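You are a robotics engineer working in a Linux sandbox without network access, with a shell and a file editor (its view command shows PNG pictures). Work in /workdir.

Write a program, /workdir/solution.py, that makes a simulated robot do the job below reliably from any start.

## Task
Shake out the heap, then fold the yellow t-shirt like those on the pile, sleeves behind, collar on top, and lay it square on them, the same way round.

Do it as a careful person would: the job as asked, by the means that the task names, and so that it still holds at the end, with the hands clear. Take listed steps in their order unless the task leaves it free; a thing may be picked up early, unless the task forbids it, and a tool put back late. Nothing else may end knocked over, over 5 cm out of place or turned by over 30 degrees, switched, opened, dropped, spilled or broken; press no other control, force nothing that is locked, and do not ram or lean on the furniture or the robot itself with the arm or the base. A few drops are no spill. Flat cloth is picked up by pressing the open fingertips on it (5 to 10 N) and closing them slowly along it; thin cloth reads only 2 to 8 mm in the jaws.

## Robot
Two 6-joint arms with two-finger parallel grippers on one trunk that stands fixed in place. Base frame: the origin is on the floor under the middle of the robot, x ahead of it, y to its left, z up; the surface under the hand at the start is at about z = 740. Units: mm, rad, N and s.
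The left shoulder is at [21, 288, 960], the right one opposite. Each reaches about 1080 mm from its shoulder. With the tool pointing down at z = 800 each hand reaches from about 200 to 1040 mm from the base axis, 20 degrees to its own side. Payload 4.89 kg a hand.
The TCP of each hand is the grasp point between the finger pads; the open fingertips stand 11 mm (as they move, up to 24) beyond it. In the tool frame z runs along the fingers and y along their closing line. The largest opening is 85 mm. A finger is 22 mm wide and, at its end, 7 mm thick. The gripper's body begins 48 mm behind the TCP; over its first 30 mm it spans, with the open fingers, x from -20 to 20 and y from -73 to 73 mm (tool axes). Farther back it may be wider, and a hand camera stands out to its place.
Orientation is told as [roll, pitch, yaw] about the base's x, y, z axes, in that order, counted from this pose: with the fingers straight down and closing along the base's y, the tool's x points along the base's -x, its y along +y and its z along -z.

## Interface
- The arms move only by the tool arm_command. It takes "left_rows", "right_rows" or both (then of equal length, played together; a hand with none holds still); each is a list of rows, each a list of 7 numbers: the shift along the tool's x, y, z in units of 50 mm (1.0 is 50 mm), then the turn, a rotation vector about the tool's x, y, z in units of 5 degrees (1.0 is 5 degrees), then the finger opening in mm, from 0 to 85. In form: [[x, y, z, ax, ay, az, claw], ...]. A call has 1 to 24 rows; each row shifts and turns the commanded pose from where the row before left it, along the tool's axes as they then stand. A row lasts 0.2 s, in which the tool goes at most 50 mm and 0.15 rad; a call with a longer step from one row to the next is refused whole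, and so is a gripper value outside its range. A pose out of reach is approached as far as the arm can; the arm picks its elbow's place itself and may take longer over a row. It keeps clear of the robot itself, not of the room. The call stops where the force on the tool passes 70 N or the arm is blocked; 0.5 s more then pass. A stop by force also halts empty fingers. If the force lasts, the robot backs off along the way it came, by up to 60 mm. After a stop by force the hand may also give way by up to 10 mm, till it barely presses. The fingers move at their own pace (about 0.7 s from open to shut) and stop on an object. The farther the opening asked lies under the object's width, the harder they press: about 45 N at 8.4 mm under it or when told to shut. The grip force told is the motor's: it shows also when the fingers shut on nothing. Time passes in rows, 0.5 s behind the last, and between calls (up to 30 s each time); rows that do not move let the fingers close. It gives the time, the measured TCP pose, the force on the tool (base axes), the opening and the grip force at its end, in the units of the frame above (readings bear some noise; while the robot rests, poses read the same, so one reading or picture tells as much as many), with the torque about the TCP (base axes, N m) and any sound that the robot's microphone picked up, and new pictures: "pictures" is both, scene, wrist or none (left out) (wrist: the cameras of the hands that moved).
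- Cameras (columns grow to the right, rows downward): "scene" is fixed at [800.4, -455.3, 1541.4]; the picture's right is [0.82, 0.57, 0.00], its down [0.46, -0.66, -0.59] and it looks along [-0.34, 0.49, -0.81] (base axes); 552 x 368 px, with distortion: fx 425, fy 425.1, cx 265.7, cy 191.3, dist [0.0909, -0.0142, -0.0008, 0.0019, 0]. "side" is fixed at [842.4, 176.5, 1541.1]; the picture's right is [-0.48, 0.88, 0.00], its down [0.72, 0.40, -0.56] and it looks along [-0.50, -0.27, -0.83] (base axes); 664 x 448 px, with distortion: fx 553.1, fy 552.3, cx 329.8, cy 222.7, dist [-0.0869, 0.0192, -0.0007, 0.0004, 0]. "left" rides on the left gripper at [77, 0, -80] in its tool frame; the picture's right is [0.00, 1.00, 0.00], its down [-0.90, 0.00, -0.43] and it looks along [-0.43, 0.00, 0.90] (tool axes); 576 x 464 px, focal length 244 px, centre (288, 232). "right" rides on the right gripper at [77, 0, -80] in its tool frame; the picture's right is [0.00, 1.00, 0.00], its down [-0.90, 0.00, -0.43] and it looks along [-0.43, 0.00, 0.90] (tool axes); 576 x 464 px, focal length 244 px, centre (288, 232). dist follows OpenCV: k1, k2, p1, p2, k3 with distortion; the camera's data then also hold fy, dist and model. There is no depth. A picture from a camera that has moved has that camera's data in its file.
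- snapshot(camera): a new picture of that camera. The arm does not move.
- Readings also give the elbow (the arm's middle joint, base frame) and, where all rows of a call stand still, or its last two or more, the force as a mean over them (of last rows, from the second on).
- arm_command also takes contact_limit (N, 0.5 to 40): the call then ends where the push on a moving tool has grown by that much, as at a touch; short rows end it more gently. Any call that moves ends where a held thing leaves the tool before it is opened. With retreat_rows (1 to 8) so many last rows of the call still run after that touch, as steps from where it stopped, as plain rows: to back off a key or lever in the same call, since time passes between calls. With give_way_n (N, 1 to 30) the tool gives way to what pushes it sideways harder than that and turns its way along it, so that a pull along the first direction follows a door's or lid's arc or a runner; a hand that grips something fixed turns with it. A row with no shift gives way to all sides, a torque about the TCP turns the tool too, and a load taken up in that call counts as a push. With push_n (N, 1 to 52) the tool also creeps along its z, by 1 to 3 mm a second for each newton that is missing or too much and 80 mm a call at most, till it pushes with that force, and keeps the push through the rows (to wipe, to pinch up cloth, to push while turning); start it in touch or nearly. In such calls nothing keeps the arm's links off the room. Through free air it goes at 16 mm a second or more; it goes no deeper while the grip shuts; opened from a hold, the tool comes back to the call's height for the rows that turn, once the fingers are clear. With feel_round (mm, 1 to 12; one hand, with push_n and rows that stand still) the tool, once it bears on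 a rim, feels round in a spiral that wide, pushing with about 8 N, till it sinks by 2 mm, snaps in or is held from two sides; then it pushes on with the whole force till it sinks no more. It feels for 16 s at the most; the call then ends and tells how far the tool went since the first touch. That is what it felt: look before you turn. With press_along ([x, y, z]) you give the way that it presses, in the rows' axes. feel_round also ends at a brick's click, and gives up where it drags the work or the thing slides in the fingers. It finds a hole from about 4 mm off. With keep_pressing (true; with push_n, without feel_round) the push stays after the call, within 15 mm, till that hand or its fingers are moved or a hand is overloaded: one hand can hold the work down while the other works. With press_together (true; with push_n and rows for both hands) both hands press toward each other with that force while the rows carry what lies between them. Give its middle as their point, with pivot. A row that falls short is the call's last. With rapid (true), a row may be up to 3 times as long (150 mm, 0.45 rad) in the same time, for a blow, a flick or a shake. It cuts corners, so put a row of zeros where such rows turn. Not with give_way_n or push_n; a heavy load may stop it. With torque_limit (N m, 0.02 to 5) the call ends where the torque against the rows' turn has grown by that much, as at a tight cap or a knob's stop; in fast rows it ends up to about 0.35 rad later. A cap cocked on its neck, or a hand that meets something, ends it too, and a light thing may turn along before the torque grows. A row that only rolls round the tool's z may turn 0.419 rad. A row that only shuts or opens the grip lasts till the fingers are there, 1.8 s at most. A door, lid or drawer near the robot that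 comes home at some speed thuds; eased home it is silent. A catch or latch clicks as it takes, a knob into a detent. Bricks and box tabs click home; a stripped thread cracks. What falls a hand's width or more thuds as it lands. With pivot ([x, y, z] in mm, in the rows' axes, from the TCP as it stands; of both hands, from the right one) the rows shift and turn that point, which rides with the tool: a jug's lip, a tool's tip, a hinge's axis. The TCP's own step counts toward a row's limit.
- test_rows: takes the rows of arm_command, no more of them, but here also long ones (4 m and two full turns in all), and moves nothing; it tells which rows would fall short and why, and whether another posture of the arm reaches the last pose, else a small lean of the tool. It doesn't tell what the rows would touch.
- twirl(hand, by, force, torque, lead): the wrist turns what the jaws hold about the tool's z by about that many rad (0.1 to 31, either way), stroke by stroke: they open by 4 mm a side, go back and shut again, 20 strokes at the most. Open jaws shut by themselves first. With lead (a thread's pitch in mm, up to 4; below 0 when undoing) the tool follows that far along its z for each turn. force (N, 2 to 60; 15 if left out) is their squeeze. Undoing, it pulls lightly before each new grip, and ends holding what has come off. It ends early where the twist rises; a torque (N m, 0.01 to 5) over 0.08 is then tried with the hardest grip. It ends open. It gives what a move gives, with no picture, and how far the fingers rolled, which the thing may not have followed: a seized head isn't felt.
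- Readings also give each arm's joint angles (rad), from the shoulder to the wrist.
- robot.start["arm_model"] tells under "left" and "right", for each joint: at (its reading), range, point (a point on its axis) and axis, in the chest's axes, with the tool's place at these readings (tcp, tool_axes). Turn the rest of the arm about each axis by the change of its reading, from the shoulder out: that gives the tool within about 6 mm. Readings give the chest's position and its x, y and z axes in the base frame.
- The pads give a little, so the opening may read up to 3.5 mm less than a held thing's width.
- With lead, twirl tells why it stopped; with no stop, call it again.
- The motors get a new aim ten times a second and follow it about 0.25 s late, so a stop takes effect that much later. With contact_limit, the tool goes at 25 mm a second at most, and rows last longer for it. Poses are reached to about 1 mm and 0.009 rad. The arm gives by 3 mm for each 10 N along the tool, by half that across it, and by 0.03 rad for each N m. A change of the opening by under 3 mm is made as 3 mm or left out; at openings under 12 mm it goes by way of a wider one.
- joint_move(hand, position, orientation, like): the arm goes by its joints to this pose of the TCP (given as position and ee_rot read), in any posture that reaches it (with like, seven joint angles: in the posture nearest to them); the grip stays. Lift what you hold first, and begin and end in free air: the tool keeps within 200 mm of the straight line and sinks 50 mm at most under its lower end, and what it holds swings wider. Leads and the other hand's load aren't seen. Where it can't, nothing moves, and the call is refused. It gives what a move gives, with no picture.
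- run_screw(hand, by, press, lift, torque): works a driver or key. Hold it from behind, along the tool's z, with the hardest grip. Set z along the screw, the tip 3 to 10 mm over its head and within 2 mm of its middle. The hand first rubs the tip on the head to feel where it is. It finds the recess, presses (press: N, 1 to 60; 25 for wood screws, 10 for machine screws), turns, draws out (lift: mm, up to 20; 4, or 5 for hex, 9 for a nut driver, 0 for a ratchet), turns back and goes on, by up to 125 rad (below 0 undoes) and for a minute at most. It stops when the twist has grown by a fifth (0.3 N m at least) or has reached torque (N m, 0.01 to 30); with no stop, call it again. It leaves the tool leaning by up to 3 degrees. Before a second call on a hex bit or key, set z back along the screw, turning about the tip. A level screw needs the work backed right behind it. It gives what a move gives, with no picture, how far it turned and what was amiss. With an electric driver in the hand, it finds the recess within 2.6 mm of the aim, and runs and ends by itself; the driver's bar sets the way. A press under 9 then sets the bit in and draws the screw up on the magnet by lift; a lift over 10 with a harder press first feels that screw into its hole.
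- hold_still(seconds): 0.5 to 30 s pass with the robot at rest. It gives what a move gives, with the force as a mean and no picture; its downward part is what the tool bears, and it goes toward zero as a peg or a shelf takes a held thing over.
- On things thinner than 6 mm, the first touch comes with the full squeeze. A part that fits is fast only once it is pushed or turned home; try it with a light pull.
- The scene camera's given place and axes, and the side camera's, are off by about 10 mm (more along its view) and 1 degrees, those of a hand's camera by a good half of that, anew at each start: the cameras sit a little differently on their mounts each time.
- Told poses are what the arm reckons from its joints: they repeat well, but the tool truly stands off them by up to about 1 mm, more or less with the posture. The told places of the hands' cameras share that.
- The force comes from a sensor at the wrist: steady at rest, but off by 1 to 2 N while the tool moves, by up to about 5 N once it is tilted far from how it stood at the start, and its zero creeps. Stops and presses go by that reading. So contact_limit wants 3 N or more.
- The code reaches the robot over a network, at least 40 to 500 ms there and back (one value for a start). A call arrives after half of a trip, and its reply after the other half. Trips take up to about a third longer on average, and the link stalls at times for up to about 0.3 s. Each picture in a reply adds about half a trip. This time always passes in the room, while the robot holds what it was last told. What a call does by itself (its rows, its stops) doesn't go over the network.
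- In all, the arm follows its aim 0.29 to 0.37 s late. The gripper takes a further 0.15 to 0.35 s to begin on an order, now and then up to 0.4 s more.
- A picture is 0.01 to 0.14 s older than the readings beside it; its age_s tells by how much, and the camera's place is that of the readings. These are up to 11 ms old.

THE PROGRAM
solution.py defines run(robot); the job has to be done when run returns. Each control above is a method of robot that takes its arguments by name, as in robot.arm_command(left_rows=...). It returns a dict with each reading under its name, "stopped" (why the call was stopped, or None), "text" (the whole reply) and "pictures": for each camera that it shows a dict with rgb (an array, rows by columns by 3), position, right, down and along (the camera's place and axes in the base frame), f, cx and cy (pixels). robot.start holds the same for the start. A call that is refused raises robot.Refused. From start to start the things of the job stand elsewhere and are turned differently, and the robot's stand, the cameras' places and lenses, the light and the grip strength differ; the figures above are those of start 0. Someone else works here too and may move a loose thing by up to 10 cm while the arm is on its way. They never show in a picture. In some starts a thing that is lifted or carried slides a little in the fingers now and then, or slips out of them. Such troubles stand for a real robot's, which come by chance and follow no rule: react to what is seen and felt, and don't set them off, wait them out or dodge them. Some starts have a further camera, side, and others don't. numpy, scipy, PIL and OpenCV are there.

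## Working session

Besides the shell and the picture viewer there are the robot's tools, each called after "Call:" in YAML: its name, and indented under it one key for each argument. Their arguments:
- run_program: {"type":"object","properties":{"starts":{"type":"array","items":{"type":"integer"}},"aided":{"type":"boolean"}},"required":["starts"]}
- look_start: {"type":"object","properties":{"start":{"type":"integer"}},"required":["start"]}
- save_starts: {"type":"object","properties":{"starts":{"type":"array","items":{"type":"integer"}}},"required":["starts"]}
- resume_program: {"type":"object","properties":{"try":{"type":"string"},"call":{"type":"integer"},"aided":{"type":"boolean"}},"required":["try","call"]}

Start 0 reads:
time_s: 0.0
left_position: [543.8, 135.7, 1105.1]
left_ee_rot: [0.0, 0.0, 0.0]
left_wrist_force: [0.0, 0.0, 0.0]
left_moment: [0.0, 0.0, 0.0]
left_finger_gap: 85.2
left_grip_force: 0.0
left_joint angles: [0.29, 0.129, 0.0, 1.531, 1.658, 1.571, 0.291]
left_elbow: [109.9, 397.9, 1382.0]
right_position: [651.6, -373.5, 1040.4]
right_ee_rot: [-0.001, 0.0, 0.002]
right_wrist_force: [0.0, 0.0, 0.0]
right_moment: [0.0, 0.0, 0.0]
right_finger_gap: 85.2
right_grip_force: 0.0
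right_joint angles: [-0.148, 0.23, 0.0, 1.576, 1.806, 1.573, -0.15]
right_elbow: [156.9, -427.1, 1374.0]
chest position: [0.0, -0.0, 960.1]
chest axes: [[1.0, 0.0004, 0.0], [-0.0004, 1.0, 0.0], [0.0, 0.0, 1.0]]
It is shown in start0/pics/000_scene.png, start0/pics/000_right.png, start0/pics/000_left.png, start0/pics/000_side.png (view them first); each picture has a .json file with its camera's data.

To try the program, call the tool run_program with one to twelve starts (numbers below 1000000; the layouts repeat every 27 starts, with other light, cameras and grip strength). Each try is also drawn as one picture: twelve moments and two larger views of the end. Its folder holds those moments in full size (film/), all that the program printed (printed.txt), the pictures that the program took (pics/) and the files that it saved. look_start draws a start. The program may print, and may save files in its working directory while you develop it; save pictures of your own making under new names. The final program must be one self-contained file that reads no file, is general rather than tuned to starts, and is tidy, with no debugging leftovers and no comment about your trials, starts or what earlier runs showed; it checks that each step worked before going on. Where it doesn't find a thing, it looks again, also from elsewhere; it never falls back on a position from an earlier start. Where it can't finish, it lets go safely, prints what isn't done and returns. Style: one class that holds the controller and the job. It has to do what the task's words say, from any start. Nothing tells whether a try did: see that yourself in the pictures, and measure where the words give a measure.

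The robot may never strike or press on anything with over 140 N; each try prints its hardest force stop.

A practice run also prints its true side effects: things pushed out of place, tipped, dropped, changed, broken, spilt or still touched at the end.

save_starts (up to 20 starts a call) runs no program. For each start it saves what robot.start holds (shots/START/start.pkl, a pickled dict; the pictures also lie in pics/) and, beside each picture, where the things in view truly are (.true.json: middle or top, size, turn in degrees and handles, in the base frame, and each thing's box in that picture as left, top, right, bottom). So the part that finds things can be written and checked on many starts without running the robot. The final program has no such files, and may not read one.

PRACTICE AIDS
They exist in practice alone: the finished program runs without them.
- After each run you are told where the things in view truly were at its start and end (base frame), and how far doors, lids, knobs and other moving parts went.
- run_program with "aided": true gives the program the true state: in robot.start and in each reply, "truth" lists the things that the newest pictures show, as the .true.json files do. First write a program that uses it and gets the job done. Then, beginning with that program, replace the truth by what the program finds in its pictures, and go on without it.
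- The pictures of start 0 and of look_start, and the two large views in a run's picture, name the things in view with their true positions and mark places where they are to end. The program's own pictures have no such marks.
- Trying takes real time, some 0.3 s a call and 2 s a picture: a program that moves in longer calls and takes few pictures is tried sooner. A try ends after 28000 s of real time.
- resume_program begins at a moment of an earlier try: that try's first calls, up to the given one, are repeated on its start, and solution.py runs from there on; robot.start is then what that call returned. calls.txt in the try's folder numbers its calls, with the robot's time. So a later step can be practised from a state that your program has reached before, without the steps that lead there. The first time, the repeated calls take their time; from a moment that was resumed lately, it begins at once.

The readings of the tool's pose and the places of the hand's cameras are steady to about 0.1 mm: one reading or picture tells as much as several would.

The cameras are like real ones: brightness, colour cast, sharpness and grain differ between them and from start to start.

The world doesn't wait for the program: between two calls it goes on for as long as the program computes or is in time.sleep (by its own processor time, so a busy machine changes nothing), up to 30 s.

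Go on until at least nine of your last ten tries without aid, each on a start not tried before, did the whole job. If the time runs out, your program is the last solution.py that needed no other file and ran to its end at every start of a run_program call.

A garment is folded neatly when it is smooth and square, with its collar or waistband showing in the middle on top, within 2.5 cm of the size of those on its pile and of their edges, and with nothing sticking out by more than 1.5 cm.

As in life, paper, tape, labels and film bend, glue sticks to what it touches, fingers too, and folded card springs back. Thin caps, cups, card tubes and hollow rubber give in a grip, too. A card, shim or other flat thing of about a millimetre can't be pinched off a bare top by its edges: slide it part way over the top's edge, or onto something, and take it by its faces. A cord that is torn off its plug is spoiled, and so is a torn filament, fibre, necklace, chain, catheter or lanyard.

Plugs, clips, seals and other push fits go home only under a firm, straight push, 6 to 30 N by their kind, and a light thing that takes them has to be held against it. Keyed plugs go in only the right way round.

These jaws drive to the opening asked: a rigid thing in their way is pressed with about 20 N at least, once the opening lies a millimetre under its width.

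```bash
cd /workdir; ls -laR . | head -50; nproc; free -g; python3 -c "import numpy, scipy, cv2, PIL; print(numpy.__version__, scipy.__version__, cv2.__version__, PIL.__version__)"; cat start0/pics/*.json
```

```text
.:
total 16
drwxr-xr-x  4 agent agent 4096 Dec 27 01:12 .
drwxr-xr-x 22 root  root  4096 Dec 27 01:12 ..
drwxr-xr-x  2 agent agent 4096 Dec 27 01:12 pics
drwxr-xr-x  3 agent agent 4096 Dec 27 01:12 start0

./pics:
total 8
drwxr-xr-x 2 agent agent 4096 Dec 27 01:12 .
drwxr-xr-x 4 agent agent 4096 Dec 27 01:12 ..

./start0:
total 12
drwxr-xr-x 3 agent agent 4096 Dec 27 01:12 .
drwxr-xr-x 4 agent agent 4096 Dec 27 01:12 ..
drwxr-xr-x 2 agent agent 4096 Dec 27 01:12 pics

./start0/pics:
total 1384
drwxr-xr-x 2 agent agent   4096 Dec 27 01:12 .
drwxr-xr-x 3 agent agent   4096 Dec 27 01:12 ..
-rw-r--r-- 1 agent agent    191 Jan  1  1970 000_left.json
-rw-r--r-- 1 agent agent 308491 Jan  1  1970 000_left.png
-rw-r--r-- 1 agent agent    196 Jan  1  1970 000_right.json
-rw-r--r-- 1 agent agent 365592 Jan  1  1970 000_right.png
-rw-r--r-- 1 agent agent    275 Jan  1  1970 000_scene.json
-rw-r--r-- 1 agent agent 328038 Jan  1  1970 000_scene.png
-rw-r--r-- 1 agent agent    274 Jan  1  1970 000_side.json
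-rw-r--r-- 1 agent agent 379626 Jan  1  1970 000_side.png
2
               total        used        free      shared  buff/cache   available
Mem:               3           0           3           0           0           3
Swap:              0           0           0
2.3.5 1.16.1 4.12.0 12.3.0
{"position": [467.1, 135.4, 1184.9], "right": [-0.0008, 1.0, 0.0003], "down": [0.903, 0.0005, 0.4297], "along": [0.4297, 0.0007, -0.903], "f": 243.8, "cx": 288.0, "cy": 232.0, "age_s": 0.043}{"position": [575.1, -373.2, 1120.3], "right": [-0.0014, 1.0, -0.0011], "down": [0.9026, 0.0018, 0.4306], "along": [0.4306, -0.0004, -0.9026], "f": 243.8, "cx": 288.0, "cy": 232.0, "age_s": 0.041}{"position": [800.4, -455.3, 1541.4], "right": [0.8215, 0.5702, 0.0], "down": [0.4598, -0.6625, -0.5914], "along": [-0.3372, 0.4858, -0.8064], "f": 425.0, "cx": 265.7, "cy": 191.3, "fy": 425.1, "dist": [0.0909, -0.0142, -0.0008, 0.0019, 0], "model": "radial", "age_s": 0.105}{"position": [842.4, 176.5, 1541.1], "right": [-0.479, 0.8778, 0.0], "down": [0.7246, 0.3954, -0.5644], "along": [-0.4954, -0.2704, -0.8255], "f": 553.1, "cx": 329.8, "cy": 222.7, "fy": 552.3, "dist": [-0.0869, 0.0192, -0.0007, 0.0004, 0], "model": "radial", "age_s": 0.072}
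```

View /workdir/start0/pics/000_scene.png

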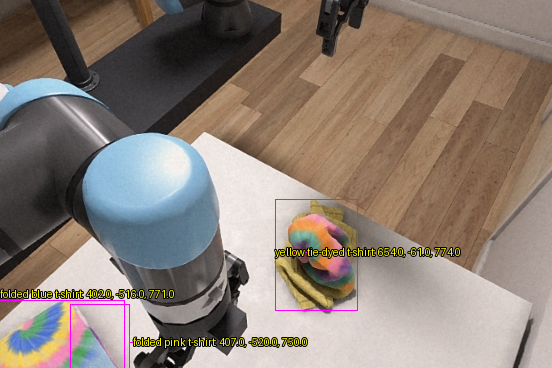

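View /workdir/start0/pics/000_side.png

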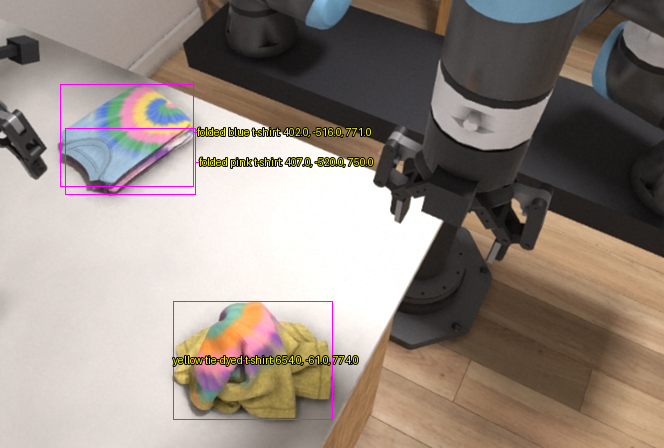

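View /workdir/start0/pics/000_left.png

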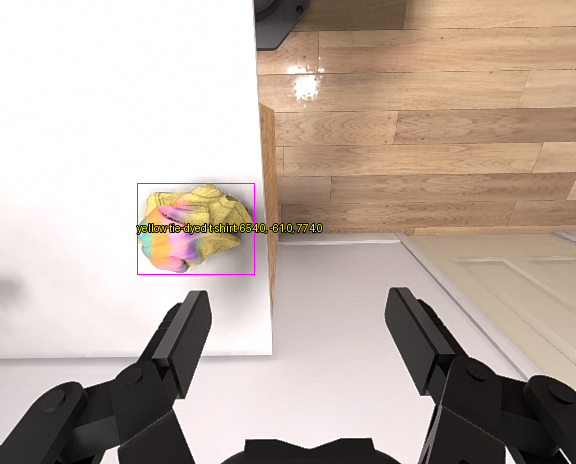

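View /workdir/start0/pics/000_right.png

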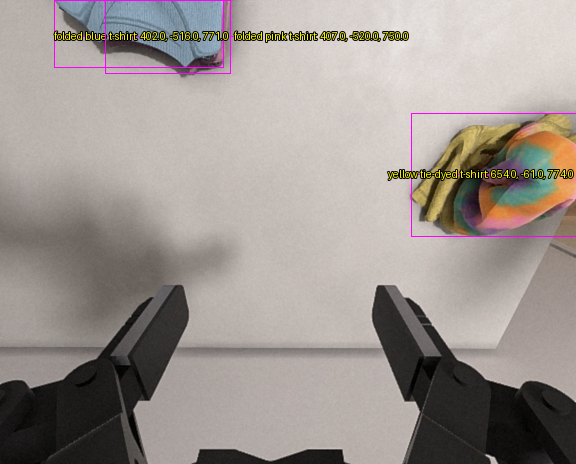

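Call:
save_starts:
  starts: [0,1,2,3,4,5,6,7,8,9,10,11,12,13]

```text
shots/0: start.pkl, pics/000_scene.true.json, pics/000_right.true.json, pics/000_left.true.json, pics/000_side.true.json
shots/1: start.pkl, pics/000_scene.true.json, pics/000_right.true.json, pics/000_left.true.json, pics/000_side.true.json
shots/2: start.pkl, pics/000_scene.true.json, pics/000_right.true.json, pics/000_left.true.json, pics/000_side.true.json
shots/3: start.pkl, pics/000_scene.true.json, pics/000_right.true.json, pics/000_left.true.json, pics/000_side.true.json
shots/4: start.pkl, pics/000_scene.true.json, pics/000_right.true.json, pics/000_left.true.json, pics/000_side.true.json
shots/5: start.pkl, pics/000_scene.true.json, pics/000_right.true.json, pics/000_left.true.json, pics/000_side.true.json
shots/6: start.pkl, pics/000_scene.true.json, pics/000_right.true.json, pics/000_left.true.json, pics/000_side.true.json
shots/7: start.pkl, pics/000_scene.true.json, pics/000_right.true.json, pics/000_left.true.json, pics/000_side.true.json
shots/8: start.pkl, pics/000_scene.true.json, pics/000_right.true.json, pics/000_left.true.json, pics/000_side.true.json
shots/9: start.pkl, pics/000_scene.true.json, pics/000_right.true.json, pics/000_left.true.json, pics/000_side.true.json
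shots/10: start.pkl, pics/000_scene.true.json, pics/000_right.true.json, pics/000_left.true.json, pics/000_side.true.json
shots/11: start.pkl, pics/000_scene.true.json, pics/000_right.true.json, pics/000_left.true.json, pics/000_side.true.json
shots/12: start.pkl, pics/000_scene.true.json, pics/000_right.true.json, pics/000_left.true.json, pics/000_side.true.json
shots/13: start.pkl, pics/000_scene.true.json, pics/000_right.true.json, pics/000_left.true.json, pics/000_side.true.json
```

Call:
look_start:
  start: 1

```text
time_s: 0.0
left_position: [668.6, 291.9, 1077.8]
left_ee_rot: [0.0, 0.0, 0.0]
left_wrist_force: [0.0, 0.0, 0.0]
left_moment: [0.0, 0.0, 0.0]
left_finger_gap: 85.2
left_grip_force: 0.1
left_joint angles: [-0.01, 0.283, 0.0, 1.412, 1.693, 1.571, -0.009]
left_elbow: [177.9, 413.8, 1368.2]
right_position: [623.8, -259.3, 1079.5]
right_ee_rot: [0.0, 0.0, 0.0]
right_wrist_force: [0.0, 0.0, 0.0]
right_moment: [0.0, 0.0, 0.0]
right_finger_gap: 85.2
right_grip_force: 0.1
right_joint angles: [0.047, 0.195, 0.0, 1.517, 1.712, 1.571, 0.047]
right_elbow: [142.0, -409.0, 1377.0]
chest position: [0.1, 0.1, 960.0]
chest axes: [[1.0, 0.0, 0.0], [0.0, 1.0, 0.0], [0.0, 0.0, 1.0]]
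pictures: runs/002_start1/pics/000_scene.png, runs/002_start1/pics/000_right.png, runs/002_start1/pics/000_left.png, runs/002_start1/pics/000_side.png
```

Call:
save_starts:
  starts: [14,15,16,17,18,19,20,21,22,23,24,25,26,27,28,29]

```text
shots/14: start.pkl, pics/000_scene.true.json, pics/000_right.true.json, pics/000_left.true.json, pics/000_side.true.json
shots/15: start.pkl, pics/000_scene.true.json, pics/000_right.true.json, pics/000_left.true.json, pics/000_side.true.json
shots/16: start.pkl, pics/000_scene.true.json, pics/000_right.true.json, pics/000_left.true.json, pics/000_side.true.json
shots/17: start.pkl, pics/000_scene.true.json, pics/000_right.true.json, pics/000_left.true.json, pics/000_side.true.json
shots/18: start.pkl, pics/000_scene.true.json, pics/000_right.true.json, pics/000_left.true.json, pics/000_side.true.json
shots/19: start.pkl, pics/000_scene.true.json, pics/000_right.true.json, pics/000_left.true.json, pics/000_side.true.json
shots/20: start.pkl, pics/000_scene.true.json, pics/000_right.true.json, pics/000_left.true.json, pics/000_side.true.json
shots/21: start.pkl, pics/000_scene.true.json, pics/000_right.true.json, pics/000_left.true.json, pics/000_side.true.json
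shots/22: start.pkl, pics/000_scene.true.json, pics/000_right.true.json, pics/000_left.true.json, pics/000_side.true.json
shots/23: start.pkl, pics/000_scene.true.json, pics/000_right.true.json, pics/000_left.true.json, pics/000_side.true.json
shots/24: start.pkl, pics/000_scene.true.json, pics/000_right.true.json, pics/000_left.true.json, pics/000_side.true.json
shots/25: start.pkl, pics/000_scene.true.json, pics/000_right.true.json, pics/000_left.true.json, pics/000_side.true.json
shots/26: start.pkl, pics/000_scene.true.json, pics/000_right.true.json, pics/000_left.true.json, pics/000_side.true.json
shots/27: start.pkl, pics/000_scene.true.json, pics/000_right.true.json, pics/000_left.true.json, pics/000_side.true.json
shots/28: start.pkl, pics/000_scene.true.json, pics/000_right.true.json, pics/000_left.true.json, pics/000_side.true.json
shots/29: start.pkl, pics/000_scene.true.json, pics/000_right.true.json, pics/000_left.true.json, pics/000_side.true.json
```

```bash
cd /workdir; cat shots/0/pics/000_scene.true.json; echo; ls shots/0/pics; python3 -c "
import pickle
d=pickle.load(open('shots/0/start.pkl','rb'))
for k,v in d.items():
    if k=='pictures':
        for c,p in v.items(): print(c,{a:(b if a!='rgb' else b.shape) for a,b in p.items()})
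    else: print(k,repr(v))
"; pip list 2>/dev/null; which gcc g++ cc clang; python3 --version
```

```text
{"time_s": 0.0, "things": [{"name": "yellow tie-dyed t-shirt", "centre": [654.0, -61.0, 774.0], "corners": [[583.0, 26.0, 776.0], [687.0, -177.0, 744.0], [729.0, -145.0, 747.0], [646.0, 64.0, 751.0]], "top_z": 857.0, "own_corners": [[732.0, -80.0, 742.0], [661.0, -67.0, 741.0], [642.0, 48.0, 741.0], [680.0, -151.0, 741.0]], "lies_open": 0.2, "neck": [580.0, -8.0, 748.0], "box": [275, 199, 357, 310]}, {"name": "folded blue t-shirt", "centre": [402.0, -516.0, 771.0], "size": [189.0, 229.0, 21.0], "yaw": -105.0, "tilt": 0, "foot_top_z": [761.0, 782.0], "box": [-26, 300, 124, 388]}, {"name": "folded pink t-shirt", "centre": [407.0, -520.0, 750.0], "size": [189.0, 229.0, 21.0], "yaw": -106.0, "tilt": 0, "foot_top_z": [738.0, 762.0], "box": [70, 304, 129, 385]}]}
000_left.json
000_left.png
000_left.true.json
000_right.json
000_right.png
000_right.true.json
000_scene.json
000_scene.png
000_scene.true.json
000_side.json
000_side.png
000_side.true.json
stopped None
text 'time_s: 0.0\nleft_position: [543.8, 135.7, 1105.1]\nleft_ee_rot: [0.0, 0.0, 0.0]\nleft_wrist_force: [0.0, 0.0, 0.0]\nleft_moment: [0.0, 0.0, 0.0]\nleft_finger_gap: 85.2\nleft_grip_force: 0.0\nleft_joint angles: [0.29, 0.129, 0.0, 1.531, 1.658, 1.571, 0.291]\nleft_elbow: [109.9, 397.9, 1382.0]\nright_position: [651.6, -373.5, 1040.4]\nright_ee_rot: [-0.001, 0.0, 0.002]\nright_wrist_force: [0.0, 0.0, 0.0]\nright_moment: [0.0, 0.0, 0.0]\nright_finger_gap: 85.2\nright_grip_force: 0.0\nright_joint angles: [-0.148, 0.23, 0.0, 1.576, 1.806, 1.573, -0.15]\nright_elbow: [156.9, -427.1, 1374.0]\nchest position: [0.0, -0.0, 960.1]\nchest axes: [[1.0, 0.0004, 0.0], [-0.0004, 1.0, 0.0], [0.0, 0.0, 1.0]]'
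time_s 0.0
left_position [543.8, 135.7, 1105.1]
left_ee_rot [0.0, 0.0, 0.0]
left_wrist_force [0.0, 0.0, 0.0]
left_moment [0.0, 0.0, 0.0]
left_finger_gap 85.2
left_grip_force 0.0
left_joint angles [0.29, 0.129, 0.0, 1.531, 1.658, 1.571, 0.291]
left_elbow [109.9, 397.9, 1382.0]
right_position [651.6, -373.5, 1040.4]
right_ee_rot [-0.001, 0.0, 0.002]
right_wrist_force [0.0, 0.0, 0.0]
right_moment [0.0, 0.0, 0.0]
right_finger_gap 85.2
right_grip_force 0.0
right_joint angles [-0.148, 0.23, 0.0, 1.576, 1.806, 1.573, -0.15]
right_elbow [156.9, -427.1, 1374.0]
chest position [0.0, -0.0, 960.1]
chest axes [[1.0, 0.0004, 0.0], [-0.0004, 1.0, 0.0], [0.0, 0.0, 1.0]]
scene {'position': array([ 800.4, -455.3, 1541.4]), 'right': array([0.8215, 0.5702, 0.    ]), 'down': array([ 0.4598, -0.6625, -0.5914]), 'along': array([-0.3372,  0.4858, -0.8064]), 'f': 425.0, 'cx': 265.7, 'cy': 191.3, 'fy': 425.1, 'dist': array([ 0.0909, -0.0142, -0.0008,  0.0019,  0.    ]), 'model': 'radial', 'age_s': 0.105, 'rgb': (368, 552, 3)}
right {'position': array([ 575.1, -373.2, 1120.3]), 'right': array([-0.0014,  1.    , -0.0011]), 'down': array([0.9026, 0.0018, 0.4306]), 'along': array([ 4.306e-01, -4.000e-04, -9.026e-01]), 'f': 243.8, 'cx': 288.0, 'cy': 232.0, 'age_s': 0.041, 'rgb': (464, 576, 3)}
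left {'position': array([ 467.1,  135.4, 1184.9]), 'right': array([-8.e-04,  1.e+00,  3.e-04]), 'down': array([9.030e-01, 5.000e-04, 4.297e-01]), 'along': array([ 4.297e-01,  7.000e-04, -9.030e-01]), 'f': 243.8, 'cx': 288.0, 'cy': 232.0, 'age_s': 0.043, 'rgb': (464, 576, 3)}
side {'position': array([ 842.4,  176.5, 1541.1]), 'right': array([-0.479 ,  0.8778,  0.    ]), 'down': array([ 0.7246,  0.3954, -0.5644]), 'along': array([-0.4954, -0.2704, -0.8255]), 'f': 553.1, 'cx': 329.8, 'cy': 222.7, 'fy': 552.3, 'dist': array([-0.0869,  0.0192, -0.0007,  0.0004,  0.    ]), 'model': 'radial', 'age_s': 0.072, 'rgb': (448, 664, 3)}
arm_model {'left': {'at': [0.29025, 0.12846, 0.0, 1.53013, 1.65859, 1.57062, 0.2906], 'range': [[-2.96706, 2.96706], [-1.65806, 1.95477], [0.0, 0.0], [0.03491, 2.86234], [-1.15192, 4.76475], [-2.96706, 2.96706], [-3.05433, 3.05433]], 'point': [[60.0, 420.0, 0.0], [20.5, 287.8, 0.0], [20.5, 287.8, 0.0], [110.2, 397.7, 421.5], [484.3, 286.0, 387.2], [448.0, 164.3, 387.2], [543.8, 135.6, 287.2]], 'axis': [[0.0, 0.0, -1.0], [0.2862, 0.9582, 0.0], [0.0, 0.0, 0.0], [0.2862, 0.9582, 0.0], [-0.2862, -0.9582, 0.0], [0.9582, -0.2862, 0.0], [0.0, 0.0002, 1.0]], 'slides': [False, False, False, False, False, False, False], 'tcp': [543.8, 135.6, 145.1], 'tool_axes': [[-1.0, -0.0004, 0.0], [-0.0004, 1.0, -0.0002], [0.0, -0.0002, -1.0]]}, 'right': {'at': [-0.1487, 0.22969, 0.0, 1.57638, 1.80642, 1.57237, -0.1501], 'range': [[-2.96706, 2.96706], [-1.65806, 1.95477], [0.0, 0.0], [0.03491, 2.86234], [-1.15192, 4.76475], [-2.96706, 2.96706], [-3.05433, 3.05433]], 'point': [[60.0, -420.0, 0.0], [80.5, -283.5, 0.0], [80.5, -283.5, 0.0], [156.7, -427.4, 413.8], [533.7, -483.9, 322.5], [552.6, -358.3, 322.5], [651.5, -373.3, 222.5]], 'axis': [[0.0, 0.0, 1.0], [0.1482, 0.989,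 0.0], [0.0, 0.0, 0.0], [0.1482, 0.989, 0.0], [-0.1482, -0.989, 0.0], [-0.989, 0.1482, -0.0004], [0.0002, -0.0017, -1.0]], 'slides': [False, False, False, False, False, False, False], 'tcp': [651.5, -373.5, 80.5], 'tool_axes': [[-1.0, -0.0013, -0.0002], [-0.0013, 1.0, -0.0017], [0.0002, -0.0017, -1.0]]}}
Python 3.13.15which: no gcc in (/usr/local/sbin:/usr/local/bin:/usr/sbin:/usr/bin:/sbin:/bin)
which: no g++ in (/usr/local/sbin:/usr/local/bin:/usr/sbin:/usr/bin:/sbin:/bin)
which: no cc in (/usr/local/sbin:/usr/local/bin:/usr/sbin:/usr/bin:/sbin:/bin)
which: no clang in (/usr/local/sbin:/usr/local/bin:/usr/sbin:/usr/bin:/sbin:/bin)
```

```bash
cd /workdir; mkdir -p tmp; python3 -c "
import pickle, json, glob, numpy as np, cv2
ims=[]
for s in range(30):
    d=pickle.load(open(f'shots/{s}/start.pkl','rb'))
    th={}
    for f in glob.glob(f'shots/{s}/pics/*.true.json'):
        for t in json.load(open(f))['things']: th[t['name']]=t
    print(s, list(d['pictures'].keys()), d['left_position'], d['right_position'], d['pictures']['scene']['position'],d['pictures']['scene']['along'], d['pictures']['scene']['rgb'].shape)
    for n,t in th.items():
        print('   ',n,t['centre'],t.get('size'),t.get('yaw'),t.get('top_z'),t.get('foot_top_z'))
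    row=[]
    for c in ['scene','side','left','right']:
        if c in d['pictures']:
            im=cv2.resize(d['pictures'][c]['rgb'],(400,300),interpolation=cv2.INTER_AREA)
        else: im=np.zeros((300,400,3),np.uint8)
        im=im.copy(); cv2.putText(im,f'{s} {c}',(5,20),0,0.7,(255,0,0),2)
        row.append(im)
    ims.append(np.hstack(row))
for k in range(6):
    cv2.imwrite(f'tmp/m{k}.jpg',np.vstack(ims[k*5:k*5+5])[:,:,::-1])
"; python3 -c "
import pkgutil; print([m.name for m in pkgutil.iter_modules() if 'site-packages' in str(m.module_finder) or 'dist-packages' in str(m.module_finder)])"; lscpu | head -30
```

```text
0 ['scene', 'right', 'left', 'side'] [543.8, 135.7, 1105.1] [651.6, -373.5, 1040.4] [ 800.4 -455.3 1541.4] [-0.3372  0.4858 -0.8064] (368, 552, 3)
    yellow tie-dyed t-shirt [654.0, -61.0, 774.0] None None 857.0 None
    folded blue t-shirt [402.0, -516.0, 771.0] [189.0, 229.0, 21.0] -105.0 None [761.0, 782.0]
    folded pink t-shirt [407.0, -520.0, 750.0] [189.0, 229.0, 21.0] -106.0 None [738.0, 762.0]
1 ['scene', 'right', 'left', 'side'] [668.6, 291.9, 1077.8] [623.8, -259.3, 1079.5] [ 964.1  346.3 1493.5] [-0.5345 -0.4608 -0.7085] (368, 552, 3)
    yellow tie-dyed t-shirt [622.0, -39.0, 774.0] None None 857.0 None
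2 ['scene', 'right', 'left', 'side'] [465.9, 489.5, 1054.5] [474.1, 21.6, 1111.5] [ 828.5   36.3 1548.3] [-0.5543  0.3393 -0.76  ] (368, 552, 3)
    yellow tie-dyed t-shirt [561.0, 484.0, 774.0] None None 857.0 None
3 ['scene', 'right', 'left', 'side'] [668.4, 219.8, 1017.6] [588.0, -262.7, 1096.2] [ 916.1 -541.3 1372.7] [-0.4343  0.6764 -0.5949] (368, 552, 3)
    yellow tie-dyed t-shirt [786.0, 0.0, 774.0] None None 857.0 None
    folded blue t-shirt [563.0, -549.0, 771.0] [189.0, 229.0, 21.0] -105.0 None [761.0, 782.0]
    folded pink t-shirt [569.0, -553.0, 750.0] [189.0, 229.0, 21.0] -106.0 None [738.0, 762.0]
4 ['scene', 'right', 'left', 'side'] [630.2, 230.2, 1065.7] [522.0, -204.9, 1042.8] [1109.2  -83.5 1384.7] [-0.7222  0.1388 -0.6776] (368, 552, 3)
    yellow tie-dyed t-shirt [709.0, 17.0, 774.0] None None 857.0 None
5 ['scene', 'right', 'left', 'side'] [583.9, 297.4, 1008.8] [538.0, -155.6, 1087.3] [ 953.7 -346.1 1354.8] [-0.5825  0.5428 -0.6051] (368, 552, 3)
    yellow tie-dyed t-shirt [646.0, 0.0, 774.0] None None 857.0 None
6 ['scene', 'right', 'left', 'side'] [578.1, 310.3, 1019.7] [516.4, -217.6, 1047.3] [ 878.2 -386.9 1416.9] [-0.481   0.5405 -0.6903] (368, 552, 3)
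    yellow tie-dyed t-shirt [767.0, 39.0, 774.0] None None 857.0 None
7 ['scene', 'right', 'left', 'side'] [642.8, 312.9, 1087.5] [537.9, -156.8, 1107.9] [ 931.9 -412.9 1317.3] [-0.5267  0.6602 -0.5354] (368, 552, 3)
    yellow tie-dyed t-shirt [691.0, 26.0, 774.0] None None 857.0 None
    folded blue t-shirt [473.0, -422.0, 771.0] [189.0, 229.0, 21.0] -82.0 None [761.0, 782.0]
    folded pink t-shirt [481.0, -415.0, 750.0] [189.0, 229.0, 21.0] -83.0 None [738.0, 762.0]
8 ['scene', 'right', 'left', 'side'] [544.0, 275.6, 1062.6] [604.4, -167.1, 1082.0] [1024.1 -314.1 1327.5] [-0.6801  0.4928 -0.5427] (368, 552, 3)
    yellow tie-dyed t-shirt [692.0, 108.0, 774.0] None None 857.0 None
    folded blue t-shirt [812.0, -353.0, 771.0] [189.0, 229.0, 21.0] -13.0 None [761.0, 782.0]
    folded pink t-shirt [815.0, -350.0, 750.0] [189.0, 229.0, 21.0] -14.0 None [738.0, 762.0]
9 ['scene', 'right', 'left', 'side'] [428.8, 484.2, 1083.6] [382.3, 67.0, 1108.6] [ 727.2   64.1 1537.6] [-0.5403  0.3359 -0.7715] (368, 552, 3)
    yellow tie-dyed t-shirt [484.0, 485.0, 774.0] None None 857.0 None
10 ['scene', 'right', 'left', 'side'] [651.5, 472.0, 1031.7] [665.2, -183.0, 1009.8] [1077.7 -474.7 1787. ] [-0.4012  0.5441 -0.7369] (368, 552, 3)
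    yellow tie-dyed t-shirt [705.0, 51.0, 774.0] None None 857.0 None
    folded blue t-shirt [918.0, -401.0, 771.0] [189.0, 229.0, 21.0] -48.0 None [761.0, 782.0]
    folded pink t-shirt [924.0, -398.0, 750.0] [189.0, 229.0, 21.0] -49.0 None [738.0, 762.0]
11 ['scene', 'right', 'left', 'side'] [604.5, 330.7, 1110.9] [606.9, -202.4, 1007.6] [1206.5  -82.5 1368.3] [-0.824   0.1886 -0.5343] (368, 552, 3)
    yellow tie-dyed t-shirt [636.0, 49.0, 774.0] None None 857.0 None
    folded blue t-shirt [871.0, -430.0, 771.0] [189.0, 229.0, 21.0] -41.0 None [761.0, 782.0]
    folded pink t-shirt [874.0, -421.0, 750.0] [189.0, 229.0, 21.0] -42.0 None [738.0, 762.0]
12 ['scene', 'right', 'left', 'side'] [548.5, 114.4, 1106.1] [666.2, -455.5, 1076.1] [ 913.4 -632.5 1438.4] [-0.4884  0.6366 -0.5968] (368, 552, 3)
    yellow tie-dyed t-shirt [577.0, -72.0, 774.0] None None 857.0 None
    folded blue t-shirt [418.0, -598.0, 771.0] [189.0, 229.0, 21.0] -79.0 None [761.0, 782.0]
    folded pink t-shirt [426.0, -590.0, 750.0] [189.0, 229.0, 21.0] -80.0 None [738.0, 762.0]
13 ['scene', 'right', 'left', 'side'] [399.6, 508.5, 1070.8] [559.5, 9.1, 1091.0] [ 823.6  816.7 1810.9] [-0.3948 -0.4339 -0.8099] (368, 552, 3)
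    yellow tie-dyed t-shirt [526.0, 395.0, 774.0] None None 857.0 None
    folded blue t-shirt [345.0, -94.0, 771.0] [189.0, 229.0, 21.0] -85.0 None [761.0, 782.0]
    folded pink t-shirt [354.0, -89.0, 750.0] [189.0, 229.0, 21.0] -86.0 None [738.0, 762.0]
14 ['scene', 'right', 'left', 'side'] [579.5, 291.7, 1018.1] [542.3, -143.3, 1087.0] [1146.3 -517.4 1577.2] [-0.5607  0.5376 -0.6298] (368, 552, 3)
    yellow tie-dyed t-shirt [716.0, 30.0, 774.0] None None 857.0 None
15 ['scene', 'right', 'left', 'side'] [553.7, 286.2, 1058.3] [644.2, -246.3, 1062.3] [1117.9 -192.9 1412.7] [-0.7319  0.247  -0.6351] (368, 552, 3)
    yellow tie-dyed t-shirt [706.0, 81.0, 774.0] None None 857.0 None
16 ['scene', 'right', 'left', 'side'] [614.1, 391.4, 1045.0] [535.8, -163.3, 1070.6] [ 914.9 -366.7 1398.1] [-0.4989  0.5982 -0.6272] (368, 552, 3)
    yellow tie-dyed t-shirt [760.0, 108.0, 774.0] None None 857.0 None
17 ['scene', 'right', 'left', 'side'] [630.7, 489.3, 1089.4] [546.0, -126.3, 1053.3] [1081.  -127.2 1463. ] [-0.6331  0.3537 -0.6885] (368, 552, 3)
    yellow tie-dyed t-shirt [775.0, 174.0, 774.0] None None 857.0 None
18 ['scene', 'right', 'left', 'side'] [400.1, 515.7, 1090.7] [557.7, 52.7, 1055.7] [ 903.4   26.  1420.1] [-0.7084  0.3755 -0.5977] (368, 552, 3)
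    yellow tie-dyed t-shirt [486.0, 469.0, 774.0] None None 857.0 None
19 ['scene', 'right', 'left', 'side'] [531.1, 179.1, 1093.5] [582.8, -366.3, 1014.9] [ 875.7  205.7 1554.3] [-0.417  -0.326  -0.8484] (368, 552, 3)
    yellow tie-dyed t-shirt [815.0, -88.0, 774.0] None None 857.0 None
20 ['scene', 'right', 'left', 'side'] [506.0, 241.4, 1082.9] [663.8, -315.9, 1089.7] [1052.9 -371.3 1459.6] [-0.6505  0.3897 -0.652 ] (368, 552, 3)
    yellow tie-dyed t-shirt [760.0, 45.0, 774.0] None None 857.0 None
21 ['scene', 'right', 'left', 'side'] [432.0, 465.7, 1070.6] [472.9, 38.1, 1099.2] [ 919.2  569.4 1383.3] [-0.6669 -0.3884 -0.6359] (368, 552, 3)
    yellow tie-dyed t-shirt [510.0, 443.0, 774.0] None None 857.0 None
22 ['scene', 'right', 'left', 'side'] [690.6, 294.8, 1035.8] [555.7, -243.5, 1055.8] [1027.9 -220.1 1505.7] [-0.6118  0.3326 -0.7177] (368, 552, 3)
    yellow tie-dyed t-shirt [648.0, 6.0, 774.0] None None 857.0 None
23 ['scene', 'right', 'left', 'side'] [514.9, 221.7, 1070.0] [621.7, -273.1, 1094.6] [ 840.4 -403.7 1507.1] [-0.4013  0.5641 -0.7216] (368, 552, 3)
    yellow tie-dyed t-shirt [673.0, -2.0, 774.0] None None 857.0 None
24 ['scene', 'right', 'left', 'side'] [528.9, 186.5, 1109.8] [599.2, -381.0, 1036.8] [ 980.  -579.5 1419.2] [-0.5649  0.585  -0.582 ] (368, 552, 3)
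    yellow tie-dyed t-shirt [757.0, -83.0, 774.0] None None 857.0 None
    folded blue t-shirt [536.0, -553.0, 771.0] [189.0, 229.0, 21.0] -95.0 None [761.0, 782.0]
    folded pink t-shirt [543.0, -557.0, 750.0] [189.0, 229.0, 21.0] -96.0 None [738.0, 762.0]
25 ['scene', 'right', 'left', 'side'] [563.9, 252.5, 1049.3] [533.4, -171.5, 1100.9] [1113.   -47.  1348.8] [-0.7865  0.1095 -0.6078] (368, 552, 3)
    yellow tie-dyed t-shirt [708.0, 105.0, 774.0] None None 857.0 None
26 ['scene', 'right', 'left', 'side'] [667.8, 221.1, 1017.1] [525.4, -195.1, 1039.4] [1069.2 -194.2 1474.8] [-0.589   0.2488 -0.7689] (368, 552, 3)
    yellow tie-dyed t-shirt [811.0, -11.0, 774.0] None None 857.0 None
27 ['scene', 'right', 'left', 'side'] [601.2, 113.3, 1082.3] [521.4, -347.9, 1066.1] [ 920.8 -516.1 1378.3] [-0.5744  0.5665 -0.5909] (368, 552, 3)
    yellow tie-dyed t-shirt [654.0, -61.0, 774.0] None None 857.0 None
    folded blue t-shirt [402.0, -517.0, 771.0] [189.0, 229.0, 21.0] -105.0 None [761.0, 782.0]
    folded pink t-shirt [407.0, -520.0, 750.0] [189.0, 229.0, 21.0] -106.0 None [738.0, 762.0]
28 ['scene', 'right', 'left', 'side'] [677.8, 332.2, 1075.1] [533.1, -280.7, 1041.4] [ 812.6 -547.6 1425.8] [-0.3865  0.6719 -0.6319] (368, 552, 3)
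    yellow tie-dyed t-shirt [622.0, -39.0, 774.0] None None 857.0 None
    folded blue t-shirt [487.0, -577.0, 771.0] [189.0, 229.0, 21.0] -95.0 None [761.0, 782.0]
    folded pink t-shirt [494.0, -581.0, 750.0] [189.0, 229.0, 21.0] -96.0 None [738.0, 762.0]
29 ['scene', 'right', 'left', 'side'] [510.6, 550.4, 1056.2] [559.6, 26.4, 1020.9] [1043.   468.6 1332.9] [-0.7792 -0.2402 -0.579 ] (368, 552, 3)
    yellow tie-dyed t-shirt [561.0, 484.0, 774.0] None None 857.0 None
['OpenGL', 'PIL', 'absl', 'etils', 'fsspec', 'glfw', 'importlib_resources', 'mujoco', 'numpy', 'scipy', 'typing_extensions', 'zipp']bash: lscpu: command not found
```

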